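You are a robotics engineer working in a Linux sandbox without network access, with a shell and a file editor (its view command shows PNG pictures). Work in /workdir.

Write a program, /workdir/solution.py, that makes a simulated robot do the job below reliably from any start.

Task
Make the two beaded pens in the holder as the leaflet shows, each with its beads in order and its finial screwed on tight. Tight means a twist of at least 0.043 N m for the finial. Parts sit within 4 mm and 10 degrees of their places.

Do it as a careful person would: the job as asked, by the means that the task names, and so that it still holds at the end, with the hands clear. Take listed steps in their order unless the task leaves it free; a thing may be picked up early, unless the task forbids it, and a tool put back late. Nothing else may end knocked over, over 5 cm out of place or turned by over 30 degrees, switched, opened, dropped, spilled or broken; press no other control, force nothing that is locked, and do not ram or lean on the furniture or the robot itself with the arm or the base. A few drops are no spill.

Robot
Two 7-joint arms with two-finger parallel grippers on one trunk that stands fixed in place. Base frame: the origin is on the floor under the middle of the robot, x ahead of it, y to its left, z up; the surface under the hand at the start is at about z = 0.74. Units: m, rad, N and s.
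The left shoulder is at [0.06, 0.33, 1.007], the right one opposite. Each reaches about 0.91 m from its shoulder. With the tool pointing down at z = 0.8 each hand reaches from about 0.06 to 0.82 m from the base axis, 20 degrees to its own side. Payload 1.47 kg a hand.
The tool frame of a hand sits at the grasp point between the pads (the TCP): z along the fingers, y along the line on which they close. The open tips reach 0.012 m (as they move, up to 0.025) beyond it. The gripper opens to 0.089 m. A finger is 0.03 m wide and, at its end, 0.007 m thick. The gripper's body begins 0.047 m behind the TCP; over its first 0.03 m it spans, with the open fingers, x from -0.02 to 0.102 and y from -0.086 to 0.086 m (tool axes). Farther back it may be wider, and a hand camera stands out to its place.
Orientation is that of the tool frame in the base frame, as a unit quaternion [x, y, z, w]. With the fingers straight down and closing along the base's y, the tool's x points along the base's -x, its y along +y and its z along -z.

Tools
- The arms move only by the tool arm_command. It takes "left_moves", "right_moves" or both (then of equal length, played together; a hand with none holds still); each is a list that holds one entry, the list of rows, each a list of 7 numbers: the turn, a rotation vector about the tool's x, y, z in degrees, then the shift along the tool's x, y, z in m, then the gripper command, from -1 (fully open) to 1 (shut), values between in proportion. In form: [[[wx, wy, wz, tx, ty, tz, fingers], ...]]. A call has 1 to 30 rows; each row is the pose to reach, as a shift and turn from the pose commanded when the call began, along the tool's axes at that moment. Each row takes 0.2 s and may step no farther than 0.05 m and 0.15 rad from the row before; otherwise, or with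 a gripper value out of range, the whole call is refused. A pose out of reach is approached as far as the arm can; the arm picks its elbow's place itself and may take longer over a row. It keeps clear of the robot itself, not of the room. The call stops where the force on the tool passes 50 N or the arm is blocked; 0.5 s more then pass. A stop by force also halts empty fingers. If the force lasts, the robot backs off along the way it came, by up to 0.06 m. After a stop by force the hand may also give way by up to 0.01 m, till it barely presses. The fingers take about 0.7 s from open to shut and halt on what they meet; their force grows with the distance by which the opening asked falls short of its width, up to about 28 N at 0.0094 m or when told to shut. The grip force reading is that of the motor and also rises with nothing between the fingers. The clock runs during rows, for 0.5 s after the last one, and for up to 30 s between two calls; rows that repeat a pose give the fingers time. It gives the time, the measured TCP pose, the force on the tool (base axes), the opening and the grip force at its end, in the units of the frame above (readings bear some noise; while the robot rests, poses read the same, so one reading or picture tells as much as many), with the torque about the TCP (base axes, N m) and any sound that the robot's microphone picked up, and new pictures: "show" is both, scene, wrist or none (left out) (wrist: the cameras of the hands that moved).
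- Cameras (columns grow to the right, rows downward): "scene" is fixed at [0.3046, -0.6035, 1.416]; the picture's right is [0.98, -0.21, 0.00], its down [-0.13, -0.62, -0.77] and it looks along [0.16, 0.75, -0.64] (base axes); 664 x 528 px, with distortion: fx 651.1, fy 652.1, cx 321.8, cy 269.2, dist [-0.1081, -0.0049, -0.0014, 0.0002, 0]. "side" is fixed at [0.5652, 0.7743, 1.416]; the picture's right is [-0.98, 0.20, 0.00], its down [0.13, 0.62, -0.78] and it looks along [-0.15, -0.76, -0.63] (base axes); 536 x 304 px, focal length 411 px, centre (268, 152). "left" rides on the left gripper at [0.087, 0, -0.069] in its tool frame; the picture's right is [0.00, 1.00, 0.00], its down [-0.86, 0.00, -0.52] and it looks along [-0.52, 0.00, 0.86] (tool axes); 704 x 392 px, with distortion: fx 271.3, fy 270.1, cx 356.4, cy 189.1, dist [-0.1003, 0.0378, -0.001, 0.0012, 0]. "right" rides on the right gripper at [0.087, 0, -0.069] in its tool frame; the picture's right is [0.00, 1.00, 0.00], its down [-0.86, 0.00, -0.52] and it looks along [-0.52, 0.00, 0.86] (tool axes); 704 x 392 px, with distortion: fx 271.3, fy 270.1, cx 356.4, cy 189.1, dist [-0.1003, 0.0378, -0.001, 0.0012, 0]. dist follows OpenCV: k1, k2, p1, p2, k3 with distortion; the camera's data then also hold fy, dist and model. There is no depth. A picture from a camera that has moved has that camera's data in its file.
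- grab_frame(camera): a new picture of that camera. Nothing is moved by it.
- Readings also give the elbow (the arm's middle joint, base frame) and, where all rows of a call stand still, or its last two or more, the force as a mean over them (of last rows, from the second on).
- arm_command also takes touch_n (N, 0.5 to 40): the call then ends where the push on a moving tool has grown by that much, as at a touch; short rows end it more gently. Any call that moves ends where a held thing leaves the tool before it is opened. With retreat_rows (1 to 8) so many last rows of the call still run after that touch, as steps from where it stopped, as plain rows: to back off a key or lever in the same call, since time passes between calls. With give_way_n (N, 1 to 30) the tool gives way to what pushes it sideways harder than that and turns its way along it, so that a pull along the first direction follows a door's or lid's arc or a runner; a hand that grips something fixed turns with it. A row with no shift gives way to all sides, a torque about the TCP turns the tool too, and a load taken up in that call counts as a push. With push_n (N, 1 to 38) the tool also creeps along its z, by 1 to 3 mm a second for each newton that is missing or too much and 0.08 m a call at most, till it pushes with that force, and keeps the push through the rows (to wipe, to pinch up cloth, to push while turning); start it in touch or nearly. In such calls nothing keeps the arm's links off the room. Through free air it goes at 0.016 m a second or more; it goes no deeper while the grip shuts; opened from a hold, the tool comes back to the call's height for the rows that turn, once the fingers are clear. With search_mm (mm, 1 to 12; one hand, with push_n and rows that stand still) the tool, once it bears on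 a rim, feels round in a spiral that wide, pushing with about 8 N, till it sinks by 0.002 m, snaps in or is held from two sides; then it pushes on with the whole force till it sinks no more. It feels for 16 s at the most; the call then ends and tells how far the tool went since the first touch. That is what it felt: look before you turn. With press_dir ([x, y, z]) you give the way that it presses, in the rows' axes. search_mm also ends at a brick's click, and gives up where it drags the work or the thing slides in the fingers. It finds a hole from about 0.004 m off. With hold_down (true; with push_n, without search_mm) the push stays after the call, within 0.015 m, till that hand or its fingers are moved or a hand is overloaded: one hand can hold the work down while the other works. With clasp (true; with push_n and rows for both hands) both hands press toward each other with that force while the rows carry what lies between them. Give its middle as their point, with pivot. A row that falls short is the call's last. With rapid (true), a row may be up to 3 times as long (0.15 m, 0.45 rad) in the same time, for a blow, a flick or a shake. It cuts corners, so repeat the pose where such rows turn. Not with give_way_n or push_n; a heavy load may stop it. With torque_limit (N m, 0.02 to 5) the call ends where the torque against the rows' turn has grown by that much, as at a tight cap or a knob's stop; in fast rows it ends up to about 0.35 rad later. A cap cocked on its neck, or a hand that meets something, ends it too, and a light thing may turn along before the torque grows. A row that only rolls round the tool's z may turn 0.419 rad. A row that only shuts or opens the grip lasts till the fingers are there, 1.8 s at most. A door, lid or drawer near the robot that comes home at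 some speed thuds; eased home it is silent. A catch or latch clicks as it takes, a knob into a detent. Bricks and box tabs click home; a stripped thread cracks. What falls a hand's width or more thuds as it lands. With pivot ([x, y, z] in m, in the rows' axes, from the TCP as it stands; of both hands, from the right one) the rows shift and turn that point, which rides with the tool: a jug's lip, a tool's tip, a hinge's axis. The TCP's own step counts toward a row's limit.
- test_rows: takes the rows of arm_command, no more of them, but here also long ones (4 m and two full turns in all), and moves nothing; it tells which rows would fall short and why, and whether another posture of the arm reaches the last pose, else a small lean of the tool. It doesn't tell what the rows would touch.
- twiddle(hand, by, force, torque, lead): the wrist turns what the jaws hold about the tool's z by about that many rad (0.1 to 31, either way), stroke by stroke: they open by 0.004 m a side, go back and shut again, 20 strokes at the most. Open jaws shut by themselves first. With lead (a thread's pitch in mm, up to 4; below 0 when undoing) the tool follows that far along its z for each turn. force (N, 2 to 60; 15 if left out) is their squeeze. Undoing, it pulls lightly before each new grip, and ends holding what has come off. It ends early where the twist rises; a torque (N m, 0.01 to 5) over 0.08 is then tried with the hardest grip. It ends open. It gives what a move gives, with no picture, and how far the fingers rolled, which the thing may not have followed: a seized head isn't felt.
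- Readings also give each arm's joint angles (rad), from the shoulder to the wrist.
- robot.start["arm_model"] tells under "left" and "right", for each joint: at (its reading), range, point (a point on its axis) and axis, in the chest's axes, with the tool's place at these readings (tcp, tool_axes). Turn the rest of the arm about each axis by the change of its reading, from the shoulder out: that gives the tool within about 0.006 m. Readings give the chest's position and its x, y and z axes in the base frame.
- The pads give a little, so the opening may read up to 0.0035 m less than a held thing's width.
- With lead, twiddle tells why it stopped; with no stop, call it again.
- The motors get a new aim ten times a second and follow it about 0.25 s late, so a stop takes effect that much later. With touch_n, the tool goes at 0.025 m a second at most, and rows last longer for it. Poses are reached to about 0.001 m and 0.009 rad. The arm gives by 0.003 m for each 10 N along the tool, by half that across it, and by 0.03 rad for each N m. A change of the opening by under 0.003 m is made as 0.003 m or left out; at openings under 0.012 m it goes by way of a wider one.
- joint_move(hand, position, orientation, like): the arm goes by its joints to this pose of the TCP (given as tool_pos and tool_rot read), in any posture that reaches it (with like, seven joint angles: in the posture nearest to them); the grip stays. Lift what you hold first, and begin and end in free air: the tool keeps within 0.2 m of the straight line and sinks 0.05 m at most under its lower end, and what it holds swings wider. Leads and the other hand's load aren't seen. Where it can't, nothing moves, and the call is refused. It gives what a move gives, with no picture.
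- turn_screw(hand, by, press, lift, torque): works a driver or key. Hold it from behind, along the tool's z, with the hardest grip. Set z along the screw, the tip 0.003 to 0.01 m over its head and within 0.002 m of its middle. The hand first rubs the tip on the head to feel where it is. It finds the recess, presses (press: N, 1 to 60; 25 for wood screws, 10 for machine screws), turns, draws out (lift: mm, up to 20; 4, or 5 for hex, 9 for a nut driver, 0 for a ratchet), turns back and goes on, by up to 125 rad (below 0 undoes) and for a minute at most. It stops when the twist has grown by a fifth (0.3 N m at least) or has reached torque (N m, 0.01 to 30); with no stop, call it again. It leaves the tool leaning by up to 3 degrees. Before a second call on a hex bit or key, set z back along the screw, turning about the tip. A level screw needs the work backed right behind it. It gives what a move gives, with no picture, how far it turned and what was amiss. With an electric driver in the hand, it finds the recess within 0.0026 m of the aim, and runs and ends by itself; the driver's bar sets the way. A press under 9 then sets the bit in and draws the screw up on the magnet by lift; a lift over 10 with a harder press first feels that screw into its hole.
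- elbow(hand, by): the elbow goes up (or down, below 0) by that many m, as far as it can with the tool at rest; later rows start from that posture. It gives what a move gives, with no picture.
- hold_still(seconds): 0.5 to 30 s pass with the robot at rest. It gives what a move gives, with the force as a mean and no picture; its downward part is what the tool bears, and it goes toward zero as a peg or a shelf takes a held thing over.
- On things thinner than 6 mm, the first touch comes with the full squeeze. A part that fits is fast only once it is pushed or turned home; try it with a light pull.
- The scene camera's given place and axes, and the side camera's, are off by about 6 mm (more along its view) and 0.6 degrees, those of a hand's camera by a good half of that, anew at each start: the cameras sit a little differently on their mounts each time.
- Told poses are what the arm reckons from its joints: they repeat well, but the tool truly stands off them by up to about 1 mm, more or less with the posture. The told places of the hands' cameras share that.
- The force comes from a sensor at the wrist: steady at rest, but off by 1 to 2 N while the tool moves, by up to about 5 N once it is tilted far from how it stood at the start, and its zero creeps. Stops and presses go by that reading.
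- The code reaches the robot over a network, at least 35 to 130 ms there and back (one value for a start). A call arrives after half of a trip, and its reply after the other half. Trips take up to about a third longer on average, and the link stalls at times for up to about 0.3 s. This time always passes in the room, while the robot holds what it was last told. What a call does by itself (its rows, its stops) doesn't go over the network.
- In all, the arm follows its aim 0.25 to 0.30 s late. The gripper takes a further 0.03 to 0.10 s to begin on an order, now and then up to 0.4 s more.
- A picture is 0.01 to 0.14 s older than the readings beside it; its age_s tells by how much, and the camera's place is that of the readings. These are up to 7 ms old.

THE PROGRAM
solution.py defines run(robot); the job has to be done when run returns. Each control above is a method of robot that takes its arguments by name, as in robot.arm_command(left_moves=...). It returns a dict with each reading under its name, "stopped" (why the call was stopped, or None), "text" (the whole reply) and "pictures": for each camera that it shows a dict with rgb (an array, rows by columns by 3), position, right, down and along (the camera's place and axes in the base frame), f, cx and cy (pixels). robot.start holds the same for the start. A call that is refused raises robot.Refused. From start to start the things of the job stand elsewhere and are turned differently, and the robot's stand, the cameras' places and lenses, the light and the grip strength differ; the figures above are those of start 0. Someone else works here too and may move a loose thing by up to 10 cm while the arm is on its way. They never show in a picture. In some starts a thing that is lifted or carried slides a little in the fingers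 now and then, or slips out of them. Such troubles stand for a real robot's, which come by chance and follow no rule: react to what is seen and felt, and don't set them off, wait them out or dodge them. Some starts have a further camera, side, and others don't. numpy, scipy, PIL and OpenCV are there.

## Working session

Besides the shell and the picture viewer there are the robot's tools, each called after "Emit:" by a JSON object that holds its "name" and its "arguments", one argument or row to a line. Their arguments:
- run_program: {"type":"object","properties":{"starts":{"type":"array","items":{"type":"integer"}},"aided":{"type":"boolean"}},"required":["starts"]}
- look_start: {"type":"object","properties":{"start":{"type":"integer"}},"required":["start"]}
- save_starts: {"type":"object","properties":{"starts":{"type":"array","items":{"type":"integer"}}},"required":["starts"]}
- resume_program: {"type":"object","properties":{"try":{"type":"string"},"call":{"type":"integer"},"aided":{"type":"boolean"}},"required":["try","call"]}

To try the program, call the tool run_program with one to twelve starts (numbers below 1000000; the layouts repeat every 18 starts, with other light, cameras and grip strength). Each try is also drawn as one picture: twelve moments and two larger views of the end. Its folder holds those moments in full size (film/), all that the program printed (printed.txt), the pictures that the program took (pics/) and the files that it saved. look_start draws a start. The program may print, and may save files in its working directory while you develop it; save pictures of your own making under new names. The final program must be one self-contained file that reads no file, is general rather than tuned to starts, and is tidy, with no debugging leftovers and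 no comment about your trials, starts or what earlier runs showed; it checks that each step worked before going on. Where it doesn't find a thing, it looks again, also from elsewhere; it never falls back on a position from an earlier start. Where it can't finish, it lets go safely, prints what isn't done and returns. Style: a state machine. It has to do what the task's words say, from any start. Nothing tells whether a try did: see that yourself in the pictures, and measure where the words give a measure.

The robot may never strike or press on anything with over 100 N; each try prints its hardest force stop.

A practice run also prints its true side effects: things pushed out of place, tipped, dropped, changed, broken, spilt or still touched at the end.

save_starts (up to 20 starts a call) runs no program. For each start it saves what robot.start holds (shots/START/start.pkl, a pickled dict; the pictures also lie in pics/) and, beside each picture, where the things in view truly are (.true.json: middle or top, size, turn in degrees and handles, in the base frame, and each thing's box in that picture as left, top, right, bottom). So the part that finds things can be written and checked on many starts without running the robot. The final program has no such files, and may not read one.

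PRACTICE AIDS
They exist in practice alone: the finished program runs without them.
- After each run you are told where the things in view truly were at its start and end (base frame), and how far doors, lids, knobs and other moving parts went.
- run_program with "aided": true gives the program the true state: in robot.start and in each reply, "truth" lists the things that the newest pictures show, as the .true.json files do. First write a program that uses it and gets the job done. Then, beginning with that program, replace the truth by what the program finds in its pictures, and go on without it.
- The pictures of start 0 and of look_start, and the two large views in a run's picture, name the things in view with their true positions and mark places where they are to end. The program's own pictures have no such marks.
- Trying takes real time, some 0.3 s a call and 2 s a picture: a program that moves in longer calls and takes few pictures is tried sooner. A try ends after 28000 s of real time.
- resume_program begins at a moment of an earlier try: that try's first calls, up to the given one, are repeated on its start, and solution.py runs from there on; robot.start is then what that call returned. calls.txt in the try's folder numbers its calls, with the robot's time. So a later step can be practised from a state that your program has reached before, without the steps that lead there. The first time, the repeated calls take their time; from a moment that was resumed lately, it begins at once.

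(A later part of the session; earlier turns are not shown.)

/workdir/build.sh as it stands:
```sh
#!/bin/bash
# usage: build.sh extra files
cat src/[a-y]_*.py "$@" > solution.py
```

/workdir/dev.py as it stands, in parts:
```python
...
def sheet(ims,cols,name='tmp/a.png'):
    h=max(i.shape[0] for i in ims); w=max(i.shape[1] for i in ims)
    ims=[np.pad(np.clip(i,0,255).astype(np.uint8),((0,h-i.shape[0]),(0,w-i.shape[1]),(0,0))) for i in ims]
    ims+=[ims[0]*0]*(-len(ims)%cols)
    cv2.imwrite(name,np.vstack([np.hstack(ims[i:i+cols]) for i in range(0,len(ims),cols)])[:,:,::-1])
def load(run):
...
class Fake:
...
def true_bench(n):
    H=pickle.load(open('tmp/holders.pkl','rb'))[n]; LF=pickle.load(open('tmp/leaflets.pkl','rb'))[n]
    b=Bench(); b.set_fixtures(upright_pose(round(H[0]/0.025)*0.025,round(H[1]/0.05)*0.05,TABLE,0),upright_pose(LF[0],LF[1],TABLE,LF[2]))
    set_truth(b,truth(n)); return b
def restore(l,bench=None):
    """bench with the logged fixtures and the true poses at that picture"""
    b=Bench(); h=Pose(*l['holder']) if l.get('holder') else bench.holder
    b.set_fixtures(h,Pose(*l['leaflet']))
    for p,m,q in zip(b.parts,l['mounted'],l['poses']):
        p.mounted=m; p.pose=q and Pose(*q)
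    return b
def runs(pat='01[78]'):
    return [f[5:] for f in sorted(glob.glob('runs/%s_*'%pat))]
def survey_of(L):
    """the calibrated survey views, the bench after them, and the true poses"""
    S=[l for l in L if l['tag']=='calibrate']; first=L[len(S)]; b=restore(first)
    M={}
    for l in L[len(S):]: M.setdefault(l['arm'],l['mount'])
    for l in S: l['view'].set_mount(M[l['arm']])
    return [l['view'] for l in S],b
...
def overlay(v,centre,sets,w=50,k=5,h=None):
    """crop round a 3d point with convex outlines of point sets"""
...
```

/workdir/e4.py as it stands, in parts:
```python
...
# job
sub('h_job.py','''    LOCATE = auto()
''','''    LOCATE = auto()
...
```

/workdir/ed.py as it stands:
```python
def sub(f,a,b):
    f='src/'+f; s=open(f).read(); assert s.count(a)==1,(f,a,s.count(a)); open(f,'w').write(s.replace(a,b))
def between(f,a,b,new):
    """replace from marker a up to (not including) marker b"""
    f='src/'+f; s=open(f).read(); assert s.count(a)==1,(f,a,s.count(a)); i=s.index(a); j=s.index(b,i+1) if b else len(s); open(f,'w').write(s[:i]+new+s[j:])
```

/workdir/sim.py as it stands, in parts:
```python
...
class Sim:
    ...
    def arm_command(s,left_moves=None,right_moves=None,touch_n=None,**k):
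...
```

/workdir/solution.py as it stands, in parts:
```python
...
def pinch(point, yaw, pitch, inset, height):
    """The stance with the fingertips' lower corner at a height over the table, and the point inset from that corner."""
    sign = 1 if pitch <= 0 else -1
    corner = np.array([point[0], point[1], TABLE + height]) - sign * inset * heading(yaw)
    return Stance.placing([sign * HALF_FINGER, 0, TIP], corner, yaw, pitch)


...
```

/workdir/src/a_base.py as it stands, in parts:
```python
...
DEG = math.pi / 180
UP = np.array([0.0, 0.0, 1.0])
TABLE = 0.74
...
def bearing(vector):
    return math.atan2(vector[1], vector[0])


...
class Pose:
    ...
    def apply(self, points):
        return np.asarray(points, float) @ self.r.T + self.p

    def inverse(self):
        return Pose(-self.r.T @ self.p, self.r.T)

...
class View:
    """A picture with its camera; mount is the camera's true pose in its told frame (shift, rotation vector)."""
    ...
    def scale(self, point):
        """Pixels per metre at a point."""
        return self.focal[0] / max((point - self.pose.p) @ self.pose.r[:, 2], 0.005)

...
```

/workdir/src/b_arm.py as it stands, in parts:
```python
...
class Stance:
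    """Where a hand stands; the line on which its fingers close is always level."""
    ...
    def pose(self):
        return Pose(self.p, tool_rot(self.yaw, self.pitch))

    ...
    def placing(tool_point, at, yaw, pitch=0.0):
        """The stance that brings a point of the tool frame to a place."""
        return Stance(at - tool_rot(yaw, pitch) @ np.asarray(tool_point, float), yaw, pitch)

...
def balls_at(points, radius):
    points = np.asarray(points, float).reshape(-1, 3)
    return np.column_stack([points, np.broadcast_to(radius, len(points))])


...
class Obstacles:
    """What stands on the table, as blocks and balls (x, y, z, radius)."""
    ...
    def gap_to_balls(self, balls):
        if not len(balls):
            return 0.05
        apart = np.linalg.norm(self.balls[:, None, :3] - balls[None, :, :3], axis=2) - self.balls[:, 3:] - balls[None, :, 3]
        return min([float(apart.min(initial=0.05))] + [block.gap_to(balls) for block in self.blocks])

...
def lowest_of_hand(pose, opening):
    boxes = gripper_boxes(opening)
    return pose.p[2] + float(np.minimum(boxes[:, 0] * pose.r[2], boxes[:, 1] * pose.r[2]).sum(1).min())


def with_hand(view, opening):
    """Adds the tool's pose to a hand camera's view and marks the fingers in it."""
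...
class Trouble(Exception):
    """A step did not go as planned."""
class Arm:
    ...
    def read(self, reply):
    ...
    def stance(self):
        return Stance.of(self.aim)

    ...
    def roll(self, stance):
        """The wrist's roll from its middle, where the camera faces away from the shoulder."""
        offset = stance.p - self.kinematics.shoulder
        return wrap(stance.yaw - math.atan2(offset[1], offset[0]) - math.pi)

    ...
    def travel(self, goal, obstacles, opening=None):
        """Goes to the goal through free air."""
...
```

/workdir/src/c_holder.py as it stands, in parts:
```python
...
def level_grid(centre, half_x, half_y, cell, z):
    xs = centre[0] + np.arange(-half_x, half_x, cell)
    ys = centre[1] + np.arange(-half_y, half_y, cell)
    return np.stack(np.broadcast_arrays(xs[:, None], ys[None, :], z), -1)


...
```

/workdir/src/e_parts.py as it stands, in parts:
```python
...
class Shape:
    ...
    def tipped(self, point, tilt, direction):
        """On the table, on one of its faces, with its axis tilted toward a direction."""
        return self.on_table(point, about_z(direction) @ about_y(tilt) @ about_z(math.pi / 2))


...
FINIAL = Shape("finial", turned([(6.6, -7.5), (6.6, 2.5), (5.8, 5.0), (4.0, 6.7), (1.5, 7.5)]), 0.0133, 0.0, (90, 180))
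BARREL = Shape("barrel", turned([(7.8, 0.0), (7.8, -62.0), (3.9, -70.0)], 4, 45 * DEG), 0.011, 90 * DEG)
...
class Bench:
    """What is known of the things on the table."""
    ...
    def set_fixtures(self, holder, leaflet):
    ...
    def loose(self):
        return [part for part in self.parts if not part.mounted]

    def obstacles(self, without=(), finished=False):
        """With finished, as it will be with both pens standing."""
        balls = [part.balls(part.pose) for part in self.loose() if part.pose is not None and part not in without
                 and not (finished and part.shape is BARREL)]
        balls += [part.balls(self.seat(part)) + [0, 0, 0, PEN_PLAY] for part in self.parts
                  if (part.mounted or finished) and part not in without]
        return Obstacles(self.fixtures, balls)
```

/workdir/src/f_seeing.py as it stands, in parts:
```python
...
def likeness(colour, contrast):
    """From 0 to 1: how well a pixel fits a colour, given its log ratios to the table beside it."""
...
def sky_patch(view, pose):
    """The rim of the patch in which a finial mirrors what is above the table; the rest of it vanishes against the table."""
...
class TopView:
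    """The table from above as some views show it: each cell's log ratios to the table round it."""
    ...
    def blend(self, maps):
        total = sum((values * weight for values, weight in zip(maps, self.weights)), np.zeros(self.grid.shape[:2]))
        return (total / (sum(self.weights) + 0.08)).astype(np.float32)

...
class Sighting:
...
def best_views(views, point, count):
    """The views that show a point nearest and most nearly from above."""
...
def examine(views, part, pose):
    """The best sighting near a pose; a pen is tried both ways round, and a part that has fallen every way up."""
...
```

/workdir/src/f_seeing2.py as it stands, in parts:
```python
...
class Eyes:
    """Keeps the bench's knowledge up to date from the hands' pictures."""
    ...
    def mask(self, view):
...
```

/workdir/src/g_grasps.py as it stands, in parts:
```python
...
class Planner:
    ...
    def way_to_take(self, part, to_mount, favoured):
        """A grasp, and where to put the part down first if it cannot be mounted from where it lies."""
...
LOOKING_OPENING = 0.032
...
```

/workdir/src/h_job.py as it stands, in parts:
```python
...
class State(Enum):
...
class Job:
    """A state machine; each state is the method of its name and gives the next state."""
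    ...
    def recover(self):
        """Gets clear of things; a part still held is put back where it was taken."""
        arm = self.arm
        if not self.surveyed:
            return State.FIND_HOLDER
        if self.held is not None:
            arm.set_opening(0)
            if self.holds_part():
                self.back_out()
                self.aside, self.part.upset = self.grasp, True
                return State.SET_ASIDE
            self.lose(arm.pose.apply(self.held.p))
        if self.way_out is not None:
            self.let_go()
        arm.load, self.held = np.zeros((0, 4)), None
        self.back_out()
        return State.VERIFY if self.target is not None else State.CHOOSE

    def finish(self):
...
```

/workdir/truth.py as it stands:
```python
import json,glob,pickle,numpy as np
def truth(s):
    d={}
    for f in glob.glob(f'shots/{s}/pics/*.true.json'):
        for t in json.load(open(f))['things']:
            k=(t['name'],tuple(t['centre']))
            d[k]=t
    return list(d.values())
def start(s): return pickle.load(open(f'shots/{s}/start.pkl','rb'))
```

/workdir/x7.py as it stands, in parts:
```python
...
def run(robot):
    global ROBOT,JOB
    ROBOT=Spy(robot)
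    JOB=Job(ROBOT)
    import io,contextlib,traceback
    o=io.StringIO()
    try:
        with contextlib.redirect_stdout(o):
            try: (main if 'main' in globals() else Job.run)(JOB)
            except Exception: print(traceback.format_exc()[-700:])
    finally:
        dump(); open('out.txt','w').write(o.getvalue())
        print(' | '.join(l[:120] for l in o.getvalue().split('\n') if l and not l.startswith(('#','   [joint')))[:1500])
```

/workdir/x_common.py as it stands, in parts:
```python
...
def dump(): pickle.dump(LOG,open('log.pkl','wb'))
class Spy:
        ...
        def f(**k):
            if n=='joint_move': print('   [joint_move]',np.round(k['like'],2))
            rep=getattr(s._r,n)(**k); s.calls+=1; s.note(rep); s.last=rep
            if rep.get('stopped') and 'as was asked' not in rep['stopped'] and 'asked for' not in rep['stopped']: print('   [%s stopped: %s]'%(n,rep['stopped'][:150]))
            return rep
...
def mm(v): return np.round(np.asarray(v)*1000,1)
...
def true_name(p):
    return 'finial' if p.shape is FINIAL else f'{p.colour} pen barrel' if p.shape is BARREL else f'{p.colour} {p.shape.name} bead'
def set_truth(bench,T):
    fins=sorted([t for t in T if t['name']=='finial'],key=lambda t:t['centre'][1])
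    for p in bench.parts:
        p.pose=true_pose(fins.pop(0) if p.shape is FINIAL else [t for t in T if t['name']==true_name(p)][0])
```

```bash
cd /workdir && python - <<'EOF'
from ed import *
sub('h_job.py','''        return State.VERIFY if self.target is not None else State.CHOOSE
''','''        over_its_place = self.target is not None and np.linalg.norm((arm.pose.p - self.target.p)[:2]) < 0.02
        return State.VERIFY if over_its_place else State.CHOOSE
''')
EOF
cat > x9.py <<'EOF'


# ---- dev: make each part fall once
_align=Job.align
DROPPED=set()
DROP_SHARE=1.0
def tr(part,near):
    c=[t for t in ROBOT.latest if t['name']==true_name(part)]
    c.sort(key=lambda t:np.linalg.norm(np.array(t['centre'])-near)); return c[0] if c else None
def align(J):
    part,arm,b=J.part,J.arm,J.bench
    if part in DROPPED or part.shape is BARREL: return _align(J)
    DROPPED.add(part)
    rng=np.random.default_rng(int(abs(ROBOT.start['right_tool_pos'][0])*1e4)+len(DROPPED))
    if rng.random()>DROP_SHARE: return _align(J)
    ob=b.obstacles(without=[part])
    spots=level_grid([0.5,-0.03],0.12,0.3,0.02,TABLE+0.008).reshape(-1,3)
    spots=[s for s in spots if arm.side*s[1]<0.1]
    spot=max(spots,key=lambda s:min([0.07]+[np.linalg.norm(s-p.pose.p) for p in b.loose() if p is not part and p.pose])+min(0,Obstacles(b.fixtures).gap_to_balls(balls_at(s,0))-0.1)*3+rng.random()*0.02)
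    yaw=bearing(arm.kinematics.shoulder-spot)+rng.uniform(-1,1)
    st=Stance.placing(J.held.p,spot+0.06*UP,yaw,rng.uniform(-60,-42)*DEG)
    try: arm.travel(st,ob)
    except Trouble: return _align(J)
    arm.read(ROBOT.arm_command(**{arm.name+'_moves':[[[0,0,0,0,0,0,0.3]]]}))
    arm.read(ROBOT.arm_command(**{arm.name+'_moves':[[[0,0,0,0,0,0,1]]]}))
    raise Trouble('DROP')
Job.align=align
_inspect=Job.inspect
def inspect(J):
    r=_inspect(J); p=J.part; t=tr(p,p.pose.p)
    print('insp',p.shape.name,round(math.acos(np.clip(p.pose.r[2,2],-1,1))/DEG),t and (t['tilt'],mm(p.pose.p-t['centre']).round().tolist()),r.name[0]); return r
Job.inspect=inspect
_set=Job.set_aside
def set_aside(J):
    print('aside',round(J.aside.stance.pitch/DEG)); return _set(J)
Job.set_aside=set_aside
EOF
sed -i 's/\[:1500\])/[:2500])/' x7.py; ./build.sh x_common.py x7.py x9.py; cat > t28.py <<'EOF'
from dev import *
import random
R=Fake(4); arms=[Arm(R,'left'),Arm(R,'right')]
b=true_bench(4)
for p in b.parts: p.certainty=0.5
for a in arms: a.holder=b.holder
for p in b.parts[:2]: p.mounted=True
P=Planner(b,arms)
for k in range(2,14):
    part=b.parts[k]; old=part.pose
    for tilt in part.shape.tilts[-2:]:
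        part.pose=part.shape.tipped(old.p,tilt*DEG,random.uniform(0,6.28))
        t0=time.time()
        try:
            g,there=P.way_to_take(part,True,arms[1])
            held=g.stance.pose.inverse()@part.pose; q=there.stance.pose@held
            print(part,tilt,g.arm.name,round(g.pinch.swing/DEG),'pitch',round(there.stance.pitch/DEG),'roll',round(g.arm.roll(there.stance),1),'tilt after',round(math.acos(abs(q.r[2,2]))/DEG),mm(q.p-old.p),'low',mm(lowest_of_hand(there.stance.pose,g.opening)-TABLE),mm(q.apply(part.shape.points)[:,2].min()-TABLE),'%.1fs'%(time.time()-t0))
        except Trouble as e: print(part,tilt,e,'%.1fs'%(time.time()-t0))
    part.pose=old
EOF
python t28.py
```

```text
green cube (right pen) 45 right 45 pitch 42 roll -2.0 tilt after 0 [-14.   -1.    2.8] low 1.0 2.8 0.2s
green cube (right pen) 90 right 67 pitch 64 roll -2.0 tilt after 23 [-14.   -1.    2.2] low 1.1 0.0 0.2s
red round (left pen) 70 left 67 pitch 64 roll -2.0 tilt after 3 [10.  -5.   2.4] low 1.0 2.2 0.1s
red round (left pen) 90 left 67 pitch 64 roll -1.2 tilt after 23 [10.  -5.   2.4] low 1.0 1.6 0.1s
black disc (right pen) 90 right 67 pitch 64 roll 2.0 tilt after 23 [-43.  10.   6.] low 1.0 3.2 0.1s
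white disc (left pen) 90 right 67 pitch 64 roll 2.1 tilt after 23 [18. 16.  6.] low 1.0 3.2 0.1s
blue round (right pen) 70 right 67 pitch 64 roll 1.4 tilt after 3 [-22.   -7.    2.4] low 1.0 2.2 0.1s
blue round (right pen) 90 right 67 pitch 64 roll 1.0 tilt after 23 [-22.   -7.    2.4] low 1.0 1.6 0.1s
orange hexagon (left pen) 55 left 55 pitch 52 roll -1.0 tilt after 0 [-15.  -10.    0.9] low 1.0 0.9 0.1s
orange hexagon (left pen) 90 left 67 pitch 64 roll 1.1 tilt after 23 [-15.  20.   2.] low 1.0 1.0 0.1s
teal disc (right pen) 90 right 67 pitch 64 roll 2.0 tilt after 23 [-104.  -87.    6.] low 1.0 3.2 0.1s
pink disc (left pen) 90 right 67 pitch 64 roll 1.0 tilt after 23 [-144.   -9.    6.] low 1.0 3.2 0.1s
purple hexagon (right pen) 55 left 55 pitch 52 roll -1.7 tilt after 0 [-8.  10.   0.9] low 1.0 0.9 0.1s
purple hexagon (right pen) 90 left 67 pitch 64 roll -1.5 tilt after 23 [-8. 10.  2.] low 1.0 1.0 0.1s
yellow cube (left pen) 45 right 45 pitch 42 roll -1.3 tilt after 0 [  7.  -13.    2.8] low 1.0 2.8 0.1s
yellow cube (left pen) 90 right 67 pitch 64 roll 2.0 tilt after 23 [  7.  -13.    2.2] low 1.1 0.0 0.1s
chrome finial (right pen) 90 right 0 pitch -15 roll -0.7 tilt after 90 [ -38.  -114.    -0.9] low 1.4 0.0 0.2s
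chrome finial (right pen) 180 right 67 pitch 64 roll 2.0 tilt after 67 [ -68.  -114.     1.8] low 1.0 2.0 0.2s
chrome finial (left pen) 90 right 0 pitch 15 roll -0.8 tilt after 90 [-80.  143.   -0.9] low 1.4 0.0 0.1s
chrome finial (left pen) 180 right 67 pitch 64 roll 1.9 tilt after 67 [-140.  -157.     1.8] low 1.0 2.0 0.2s
```

Emit:
{"name": "run_program", "arguments": {
  "starts": [60,61],
  "aided": true
}}

```text
start 60: the program ran to its end; ended at 1128 s after 495 calls; force stops 0; side effects: none; picture: runs/024_start60/film.png
truly, at the start (base frame, m): pink pen barrel middle [0.488, 0.082, 0.745], turned -97.0 degrees; red round bead middle [0.484, -0.043, 0.747], turned -14.0 degrees; white disc bead middle [0.499, -0.401, 0.744], turned 1.0 degrees; orange hexagon bead middle [0.316, 0.008, 0.747], turned -75.0 degrees; pink disc bead middle [0.394, -0.379, 0.744], turned 138.0 degrees; yellow cube bead middle [0.701, -0.171, 0.747], turned 168.0 degrees; teal pen barrel middle [0.606, -0.247, 0.745], turned 114.0 degrees; green cube bead middle [0.666, 0.04, 0.747], turned 50.0 degrees; black disc bead middle [0.392, -0.203, 0.744], turned 140.0 degrees; blue round bead middle [0.596, -0.045, 0.747], turned -57.0 degrees; teal disc bead middle [0.478, -0.444, 0.744], turned -16.0 degrees; purple hexagon bead middle [0.465, 0.21, 0.747], turned 66.0 degrees; finial middle [0.718, 0.017, 0.748], turned -1.0 degrees; finial middle [0.587, -0.148, 0.748], turned -83.0 degrees
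truly, at the end (base frame, m): pink pen barrel middle [0.525, -0.11, 0.82], turned -3.0 degrees; red round bead middle [0.524, -0.11, 0.835], turned -3.0 degrees; white disc bead middle [0.524, -0.11, 0.846], turned 13.0 degrees; orange hexagon bead middle [0.524, -0.11, 0.857], turned -155.0 degrees; pink disc bead middle [0.524, -0.11, 0.869], turned 148.0 degrees; yellow cube bead middle [0.524, -0.11, 0.88], turned 40.0 degrees; teal pen barrel middle [0.525, -0.19, 0.82], turned -2.0 degrees; green cube bead middle [0.525, -0.191, 0.835], turned 46.0 degrees; black disc bead middle [0.525, -0.191, 0.846], turned -58.0 degrees; blue round bead middle [0.525, -0.191, 0.857], turned -66.0 degrees; teal disc bead middle [0.525, -0.191, 0.868], turned 3.0 degrees; purple hexagon bead middle [0.525, -0.191, 0.879], turned 39.0 degrees; finial middle [0.525, -0.11, 0.895], turned 26.0 degrees; finial middle [0.525, -0.19, 0.895], turned -59.0 degrees
aside 0 | black disc (right pen), align: DROP | moved black disc (right pen) [-73.  -8.] 0.82 search | insp disc 0 (0, [-0.0, -0.0, 0.0]) P | blue round (right pen), align: DROP | moved blue round (right pen) [ 3. -4.] 0.56 search | insp round 90 (91, [-1.0, -1.0, -0.0]) P | aside 64 | moved blue round (right pen) [-0. -5.] 0.8 locate | insp round 0 (0, [-0.0, -1.0, -1.0]) P | chrome finial (right pen), align: DROP | moved chrome finial (right pen) [-35.  24.] 0.52 search | insp finial 90 (90, [0.0, -1.0, 1.0]) P | aside 0 | insp finial 90 (90, [0.0, 0.0, 1.0]) P | aside 64 | moved chrome finial (right pen) [ 3. -6.] 0.65 locate | insp finial 0 (0, [-1.0, -0.0, -0.0]) P | aside 15 | Both pens are made.

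start 61: the program ran to its end; ended at 1027 s after 638 calls; force stops 0; side effects: none; picture: runs/024_start61/film.png
truly, at the start (base frame, m): pink pen barrel middle [0.543, 0.245, 0.745], turned -123.0 degrees; red round bead middle [0.628, 0.203, 0.747], turned -139.0 degrees; white disc bead middle [0.659, 0.051, 0.744], turned 22.0 degrees; orange hexagon bead middle [0.388, 0.038, 0.747], turned -76.0 degrees; pink disc bead middle [0.625, 0.005, 0.744], turned 38.0 degrees; yellow cube bead middle [0.482, -0.22, 0.747], turned -110.0 degrees; teal pen barrel middle [0.589, -0.08, 0.745], turned 88.0 degrees; green cube bead middle [0.513, 0.144, 0.747], turned -139.0 degrees; black disc bead middle [0.447, 0.158, 0.744], turned -9.0 degrees; blue round bead middle [0.595, 0.072, 0.747], turned -27.0 degrees; teal disc bead middle [0.427, -0.161, 0.744], turned 119.0 degrees; purple hexagon bead middle [0.697, 0.334, 0.747], turned 52.0 degrees; finial middle [0.466, -0.017, 0.748], turned 175.0 degrees; finial middle [0.563, -0.303, 0.748], turned -151.0 degrees
truly, at the end (base frame, m): pink pen barrel middle [0.524, 0.04, 0.82], turned 0.0 degrees; red round bead middle [0.524, 0.04, 0.835], turned 6.0 degrees; white disc bead middle [0.524, 0.04, 0.846], turned -17.0 degrees; orange hexagon bead middle [0.523, 0.04, 0.857], turned -30.0 degrees; pink disc bead middle [0.523, 0.041, 0.869], turned 106.0 degrees; yellow cube bead middle [0.523, 0.041, 0.88], turned -134.0 degrees; teal pen barrel middle [0.525, -0.04, 0.82], turned 0.0 degrees; green cube bead middle [0.526, -0.039, 0.835], turned -48.0 degrees; black disc bead middle [0.526, -0.04, 0.846], turned 77.0 degrees; blue round bead middle [0.526, -0.04, 0.857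], turned -15.0 degrees; teal disc bead middle [0.525, -0.04, 0.868], turned 178.0 degrees; purple hexagon bead middle [0.525, -0.04, 0.879], turned 90.0 degrees; finial middle [0.4, -0.03, 0.748], turned 174.0 degrees; finial middle [0.563, -0.303, 0.748], turned -151.0 degrees
eak chrome finial (right pen) 0.0 | weak chrome finial (left pen) 0.0 | weak chrome finial (right pen) 0.0 | weak chrome finial (left pen) 0.0 | weak chrome finial (left pen) 0.32 | gone chrome finial (right pen) locate | moved chrome finial (right pen) [-149.  -17.] 0.5 search | moved chrome finial (right pen) [-61.  57.] 0.33 locate | aside 0 | moved green cube (right pen) [-3. -4.] 0.84 locate | moved teal barrel (right pen) [-5. -0.] 0.81 locate | green cube (right pen), align: DROP | moved green cube (right pen) [19. 38.] 0.83 search | insp cube 0 (0, [-1.0, 0.0, 0.0]) P | moved yellow cube (left pen) [ 3. -4.] 0.89 pick | red round (left pen), align: DROP | moved red round (left pen) [  1. -12.] 0.43 search | moved black disc (right pen) [ 2. -4.] 0.78 search | insp round 70 (110, [-1.0, -1.0, -0.0]) P | aside 64 | insp round 0 (180, [-0.0, -2.0, 0.0]) P | black disc (right pen), align: DROP | moved black disc (right pen) [-64. -56.] 0.83 search | insp disc 0 (0, [0.0, -1.0, 0.0]) P | white disc (left pen), align: DROP | moved white disc (left pen) [-11. -26.] 0.76 search | insp disc 0 (180, [-1.0, -1.0, 0.0]) P | slid orange hexagon (left pen) [-0.  0. -2.] | moved yellow cube (left pen) [-4.  1.] 0.89 locate | pink disc (left pen), align: DROP | moved pink disc (left pen) [15. 53.] 0.55 search | insp disc 90 (95, [-0.0, -1.0, 0.0]) P | aside 64 | insp disc 0 (0, [-0.0, -1.0, 0.0]) P | purple hexagon (right pen), align: DROP | moved purple hexagon (right pen) [ 18. -22.] 0.73 search | insp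 hexagon 0 (180, [-1.0, -2.0, 0.0]) P | gone chrome finial (right pen) locate | moved chrome finial (right pen) [ 60. -56.] 0.51 search | moved chrome finial (right pen) [-61. -53.] 0.29 locate | gone chrome finial (right pen) locate | moved chrome finial (right pen) [  4. -60.] 0.35 search | gone chrome finial (right pen) locate | moved chrome finial (right pen) [ 57. 112.] 0.51 search | gone chrome finial (right pen) locate | gone chrome finial (right pen) locate | gone chrome finial (right pen) locate | moved chrome finial (right pen) [-63. -61.] 0.47 search | gone chrome finial (right pen) locate | moved chrome finial (right pen) [  6. -44.] 0.29 search | gone chrome finial (right pen) locate | moved chrome finial (right pen) [ 50. 225.] 0.54 search | gone chrome finial (right pen) locate | moved chrome finial (right pen) [-49. 147.] 0.3 search | gone chrome finial (right pen) locate | gone chrome finial (left pen) search | moved chrome finial (right pen) [ 36
```

```bash
cd /workdir && grep -v "^#\|joint_move" runs/024_start61/out.txt | tail -n 22 | cut -c1-150; python - <<'EOF'
from dev import *
L=load('024_start61')
S=[l for l in L if l['tag']=='calibrate']
print(len(S),len(L))
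sheet([cv2.resize(l['view'].rgb,None,fx=0.6,fy=0.6) for l in S[:3]+S[9:12]+[l for l in L if l['tag']=='locate'][:3]],3)
EOF
```

```text
gone chrome finial (right pen) locate
moved chrome finial (right pen) [  4. -60.] 0.35 search
gone chrome finial (right pen) locate
moved chrome finial (right pen) [ 57. 112.] 0.51 search
gone chrome finial (right pen) locate
gone chrome finial (right pen) locate
gone chrome finial (right pen) locate
moved chrome finial (right pen) [-63. -61.] 0.47 search
gone chrome finial (right pen) locate
moved chrome finial (right pen) [  6. -44.] 0.29 search
gone chrome finial (right pen) locate
moved chrome finial (right pen) [ 50. 225.] 0.54 search
gone chrome finial (right pen) locate
moved chrome finial (right pen) [-49. 147.] 0.3 search
gone chrome finial (right pen) locate
gone chrome finial (left pen) search
moved chrome finial (right pen) [ 368. -363.] 0.56 search
moved chrome finial (left pen) [ 163. -274.] 0.4 search
moved chrome finial (right pen) [-84. -30.] 0.57 locate
moved chrome finial (right pen) [-70.  56.] 0.51 locate
moved chrome finial (right pen) [-49.  77.] 0.54 locate
Not done: chrome finial (right pen), chrome finial (left pen)
18 203
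```

View /workdir/tmp/a.png

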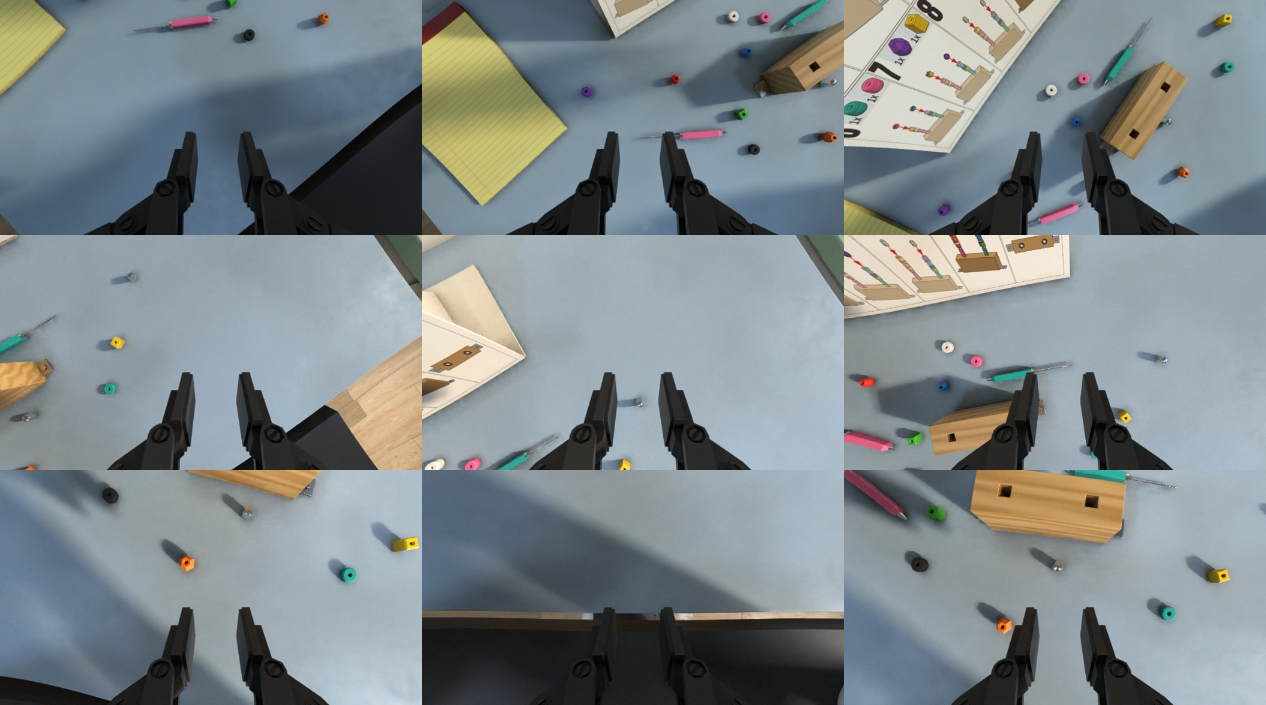

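```bash
cd /workdir && cat > t29.py <<'EOF'
from dev import *
L=load('024_start61')
ims=[]
for i,l in enumerate(L):
    if l['part'] in (12,13) and l['tag'] in('locate','search','pick'):
        b=restore(l); part=b.parts[12]; v=l['view']; Eyes(b).mask(v)
        out=[]
        for t in l['truth']:
            if t['name']=='finial':
                c=np.array(t['centre']); s=examine([v],part,Pose(c))
                if s:
                    out.append('%s sc%.2f o%.2f c%.2f m%.2f'%(mm(c)[:2],s.score,s.outline,s.colour,s.mark))
                    w=int(0.05*v.scale(c)); im=cv2.resize(overlay(v,c,[],w,4),(130,130)); cv2.putText(im,'%d T %.2f'%(i,s.score),(2,12),0,0.4,(255,255,0),1); ims.append(im)
        if i+1<len(L):
            for k in (12,13):
                q=L[i+1]['poses'][k]
                if q and L[i+1]['cert'][k]>0 and (l['poses'][k] is None or np.linalg.norm(q[0]-l['poses'][k][0])>0.01):
                    c=q[0]; s=examine([v],part,Pose(c))
                    if s:
                        out.append('F %s sc%.2f o%.2f c%.2f m%.2f'%(mm(c)[:2],s.score,s.outline,s.colour,s.mark))
                        w=int(0.05*v.scale(c)); im=cv2.resize(overlay(v,c,[(sky_patch(v,s.pose),(255,0,0))],w,4),(130,130)); cv2.putText(im,'%d F %.2f'%(i,s.score),(2,12),0,0.4,(255,0,0),1); ims.append(im)
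        print(i,l['tag'],' | '.join(out))
sheet(ims[:70],10)
EOF
python t29.py
```

```text
18 search [466. -17.] sc0.33 o0.33 c0.99 m1.00 | [ 563. -303.] sc0.32 o0.45 c1.00 m0.40
19 search [466. -17.] sc0.32 o0.32 c1.00 m1.00 | [ 563. -303.] sc0.43 o0.43 c1.00 m1.00 | F [393.7   4.4] sc0.52 o0.74 c1.00 m0.40 | F [465.4 -17.7] sc0.32 o0.32 c1.00 m1.00
20 locate [466. -17.] sc0.27 o0.54 c1.00 m0.00
21 search [466. -17.] sc0.30 o0.59 c1.00 m0.00
22 search [466. -17.] sc0.30 o0.59 c1.00 m0.00 | F [244.6 -13. ] sc0.50 o0.72 c1.00 m0.40
23 locate F [183.8  44.2] sc0.33 o0.48 c1.00 m0.37
24 locate [466. -17.] sc0.36 o0.36 c1.00 m1.00
25 pick [466. -17.] sc0.34 o0.45 c0.75 m1.00 | F [400.1 -30. ] sc0.00 o0.00 c0.00 m0.00
146 locate 
147 search [400. -30.] sc0.30 o0.59 c1.00 m0.00
148 search [400. -30.] sc0.44 o0.44 c1.00 m1.00
149 search [400. -30.] sc0.36 o0.36 c1.00 m1.00 | F [243.9 -11.7] sc0.51 o0.73 c1.00 m0.40
150 locate F [183.1 -65. ] sc0.27 o0.39 c1.00 m0.40
151 locate 
152 search 
153 search [400. -30.] sc0.32 o0.32 c1.00 m1.00 | F [ 187.1 -125.5] sc0.35 o0.50 c1.00 m0.40
154 locate 
155 search 
156 search [400. -30.] sc0.48 o0.48 c1.00 m1.00
157 search [400. -30.] sc0.34 o0.34 c1.00 m1.00 | F [244.2 -13.2] sc0.51 o0.73 c1.00 m0.40
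158 locate 
159 search [400. -30.] sc0.28 o0.55 c1.00 m0.00
160 search [400. -30.] sc0.31 o0.31 c1.00 m1.00
161 locate 
162 search [400. -30.] sc0.27 o0.55 c1.00 m0.00
163 search [400. -30.] sc0.36 o0.36 c1.00 m1.00
164 locate 
165 search [400. -30.] sc0.26 o0.52 c1.00 m0.00 | F [181.8 -74.3] sc0.47 o0.60 c1.00 m0.57
166 locate 
167 search 
168 search [400. -30.] sc0.19 o0.37 c1.00 m0.00
169 search [400. -30.] sc0.49 o0.49 c1.00 m1.00 | F [ 187.9 -118.3] sc0.31 o0.45 c1.00 m0.40
170 locate 
171 search 
172 search [400. -30.] sc0.29 o0.29 c1.00 m1.00
173 search [400. -30.] sc0.50 o0.50 c1.00 m1.00
174 search [400. -30.] sc0.40 o0.40 c1.00 m1.00 | F [237.7 106.7] sc0.54 o0.78 c1.00 m0.40
175 locate [400. -30.] sc0.24 o0.48 c1.00 m0.00
176 search [400. -30.] sc0.24 o0.49 c1.00 m0.00
177 search [400. -30.] sc0.44 o0.44 c1.00 m1.00
178 search [400. -30.] sc0.39 o0.39 c1.00 m1.00 | F [188.5 253.7] sc0.30 o0.43 c1.00 m0.40
179 locate 
180 search 
181 search [400. -30.] sc0.40 o0.42 c0.93 m1.00
182 search 
183 search [400. -30.] sc0.45 o0.45 c1.00 m1.00
184 search [400. -30.] sc0.30 o0.38 c0.80 m1.00
185 search 
186 search [400. -30.] sc0.23 o0.31 c0.73 m1.00
187 search [400. -30.] sc0.27 o0.27 c1.00 m1.00
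188 search [400. -30.] sc0.02 o0.33 c0.15 m0.00 | [ 563. -303.] sc0.03 o0.15 c0.47 m0.00
189 search 
190 search 
191 search [400. -30.] sc0.00 o0.64 c0.01 m0.40
192 search [ 563. -303.] sc0.14 o0.32 c0.66 m0.35
193 search [400. -30.] sc0.38 o0.43 c0.89 m1.00
194 search [ 563. -303.] sc0.28 o0.29 c0.94 m1.00
195 search 
196 search 
197 search 
198 search [ 563. -303.] sc0.26 o0.39 c0.95 m0.38
199 search [ 563. -303.] sc0.40 o0.40 c1.00 m1.00 | F [ 556.9 -108.9] sc0.56 o0.80 c1.00 m0.40 | F [ 562.7 -305.1] sc0.40 o0.40 c1.00 m1.00
200 locate [400. -30.] sc0.49 o0.49 c1.00 m1.00 | F [ 472.9 -139.1] sc0.57 o0.81 c1.00 m0.40
201 locate [400. -30.] sc0.43 o0.43 c1.00 m1.00 | [ 563. -303.] sc0.34 o0.48 c1.00 m0.44
202 locate [400. -30.] sc0.38 o0.40 c0.95 m1.00
```

View /workdir/tmp/a.png

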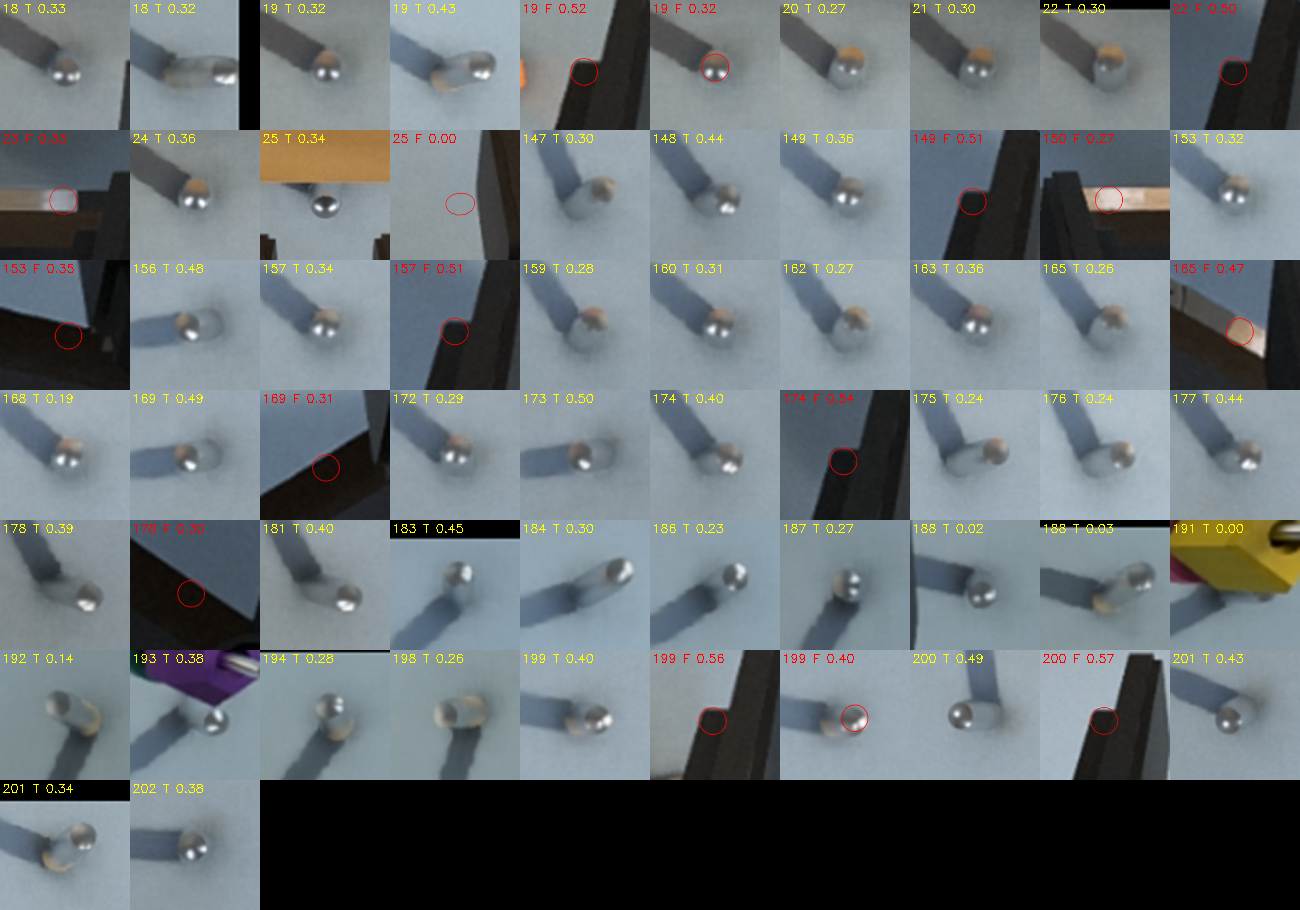

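```bash
cd /workdir && cat > t30.py <<'EOF'
from dev import *
L=load('024_start61')
ims=[]
for i in (19,200):
    v=L[i]['view']; im=v.rgb.copy()*1.5; e=cv2.Canny((v.hidden*255).astype(np.uint8),50,100)>0; im[e]=(255,0,0); ims.append(cv2.resize(im[190:,230:480],None,fx=2.4,fy=2.4))
    print(L[i]['arm'],L[i]['mount'],L[i]['opening'])
V,b=survey_of(L)
E=Eyes(b); top=TopView([E.mask(v) for v in V],[0.56,-0.02],0.3,0.52)
ev=top.blend([likeness('chrome',c) for c in top.layers])
col=np.dstack([top.blend([c[...,k] for c in top.layers]) for k in range(3)])
ims+=[cv2.resize(np.dstack([ev*400]*3),None,fx=1.15,fy=1.6),cv2.resize(128+col*200,None,fx=1.15,fy=1.6)]
print([mm(p.p)[:2].tolist() for p in top.spots(b.parts[12])[:12]])
sheet(ims,2)
EOF
python t30.py
```

```text
right [-0.00289941 -0.00368233  0.00412553 -0.00277684  0.00623415  0.00266379] 0.0317
right [-0.00289941 -0.00368233  0.00412553 -0.00277684  0.00623415  0.00266379] 0.0323
[[448.0, 156.0], [520.0, -76.0], [530.0, -76.0], [660.0, 52.0], [528.0, 80.0], [516.0, 80.0], [670.0, 400.0], [700.0, 402.0], [716.0, 404.0], [590.0, 10.0], [544.0, 162.0], [682.0, 400.0]]
```

View /workdir/tmp/a.png

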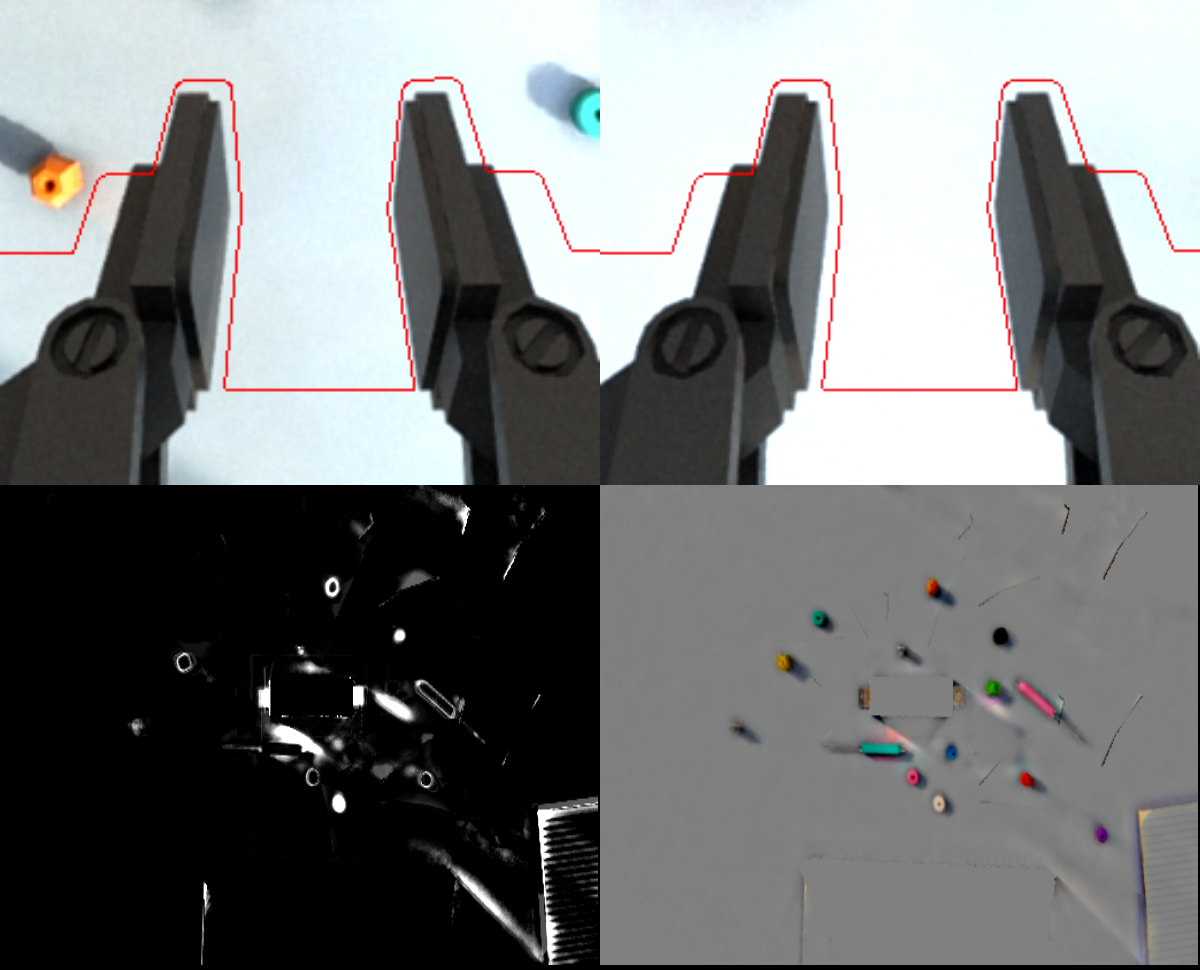

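```bash
cd /workdir && ls -d runs/*/ | wc -l; ls runs/*/log.pkl | cut -d/ -f2 | tr '\n' ' '; df -h . | tail -1; cat > t31.py <<'EOF'
"""cache: survey views and some single views with the true poses of everything"""
from dev import *
os.makedirs('tmp/fin',exist_ok=True)
def slim(v): return dict(rgb=v.rgb.astype(np.uint8),told=(v.told.p,v.told.r),pose=(v.pose.p,v.pose.r),focal=v.focal,centre=v.centre,dist=v.dist)
for r in runs('0[12][0-9]'):
    if int(r[:3])<17 or int(r[:3])==21 or not os.path.exists(f'runs/{r}/log.pkl') or os.path.exists(f'tmp/fin/{r}.pkl'): continue
    try:
        L=load(r); V,b=survey_of(L)
    except Exception as e: print(r,e); continue
    T={}
    fins=[]
    for l in L[:len(V)]:
        for t in l['truth'] or []:
            if t['name']=='finial':
                if all(np.linalg.norm(np.array(t['centre'])-f['centre'])>0.005 for f in fins): fins.append(t)
            else: T[t['name']]=t
    singles=[]
    for i,l in enumerate(L):
        if l['tag'] in('locate','search','pick') and l['truth']:
            singles.append(dict(i=i,tag=l['tag'],view=slim(l['view']),opening=l['opening'],truth=l['truth'],mounted=l['mounted'],part=l['part'],poses=l['poses'],holder=l['holder']))
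    pickle.dump(dict(views=[slim(v) for v in V],truth=list(T.values())+fins,holder=(b.holder.p,b.holder.r),leaflet=(b.leaflet.p,b.leaflet.r),singles=singles),open(f'tmp/fin/{r}.pkl','wb'))
    print(r,len(V),len(T),len(fins),len(singles),end=' | ')
EOF
python t31.py; du -sh tmp/fin
```

```text
52
002_start0 003_start0 005_start0 006_start0 007_start0 008_start0 009_start0 010_start0 016_start0 017_start1 017_start5 018_start10 018_start11 018_start16 018_start2 018_start3 018_start6 018_start7 018_start8 019_start12 019_start4 019_start9 020_start18 020_start19 020_start20 020_start21 020_start22 020_start23 020_start24 020_start25 020_start26 021_start1 021_start2 021_start5 021_start8 022_start27 022_start28 022_start29 022_start30 022_start31 022_start32 022_start33 022_start34 022_start35 024_start60 024_start61 /dev/vda        252G  4.4G   77G   6% /
017_start1 18 14 2 34 | 017_start5 18 14 2 30 | 018_start10 18 14 2 32 | 018_start11 18 14 2 38 | 018_start16 18 14 2 34 | 018_start2 18 14 2 28 | 018_start3 18 14 2 30 | 018_start6 18 14 2 32 | 018_start7 18 14 2 30 | 018_start8 18 14 2 36 | 019_start12 18 14 2 33 | 019_start4 18 14 2 54 | 019_start9 18 14 2 34 | 020_start18 18 14 2 30 | 020_start19 18 14 2 33 | 020_start20 18 14 2 28 | 020_start21 18 14 2 32 | 020_start22 18 14 2 34 | 020_start23 18 14 2 30 | 020_start24 18 14 2 55 | 020_start25 18 14 2 32 | 020_start26 18 14 2 34 | 022_start27 'NoneType' object has no attribute 'holder'
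022_start28 18 14 2 32 | 022_start29 18 14 2 38 | 022_start30 18 14 2 33 | 022_start31 18 14 2 36 | 022_start32 18 14 2 30 | 022_start33 18 14 2 32 | 022_start34 18 14 2 34 | 022_start35 'NoneType' object has no attribute 'holder'
024_start60 18 14 2 47 | 024_start61 18 14 2 113 | 1.4G	tmp/fin
```

```bash
cd /workdir && cat > fin.py <<'EOF'
from dev import *
def fat(l,opening,b):
    v=View.__new__(View); v.rgb=l['rgb'].astype(np.float32); v.told=Pose(*l['told']); v.pose=Pose(*l['pose'])
    v.focal,v.centre,v.dist=l['focal'],l['centre'],l['dist']; v.hidden=np.zeros(v.rgb.shape[:2],np.float32); v.slopes=None
    return Eyes(b).mask(with_hand(v,opening))
def cases(pat='*'):
    for f in sorted(glob.glob(f'tmp/fin/{pat}.pkl')):
        D=pickle.load(open(f,'rb')); b=Bench(); b.set_fixtures(Pose(*D['holder']),Pose(*D['leaflet'])); set_truth(b,D['truth'])
        yield f[8:-4],D,b
def others(b):
    return {p:Sighting(p.pose,1,1,1) for p in b.loose() if p.shape is not FINIAL and p.pose}
EOF
cat > t32.py <<'EOF'
from fin import *
ims=[]
for name,D,b in cases():
    V=[fat(l,LOOKING_OPENING,b) for l in D['views']]
    for k in (12,13):
        c=b.parts[k].pose.p; v=best_views(V,c,1)[0]
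        w=int(0.045*v.scale(c)); im=cv2.resize(overlay(v,c,[],w,4),(100,100)); cv2.putText(im,name[9:],(2,12),0,0.4,(255,0,0),1); ims.append(im)
sheet(ims,12)
EOF
python t32.py
```

```text
(no output)
```

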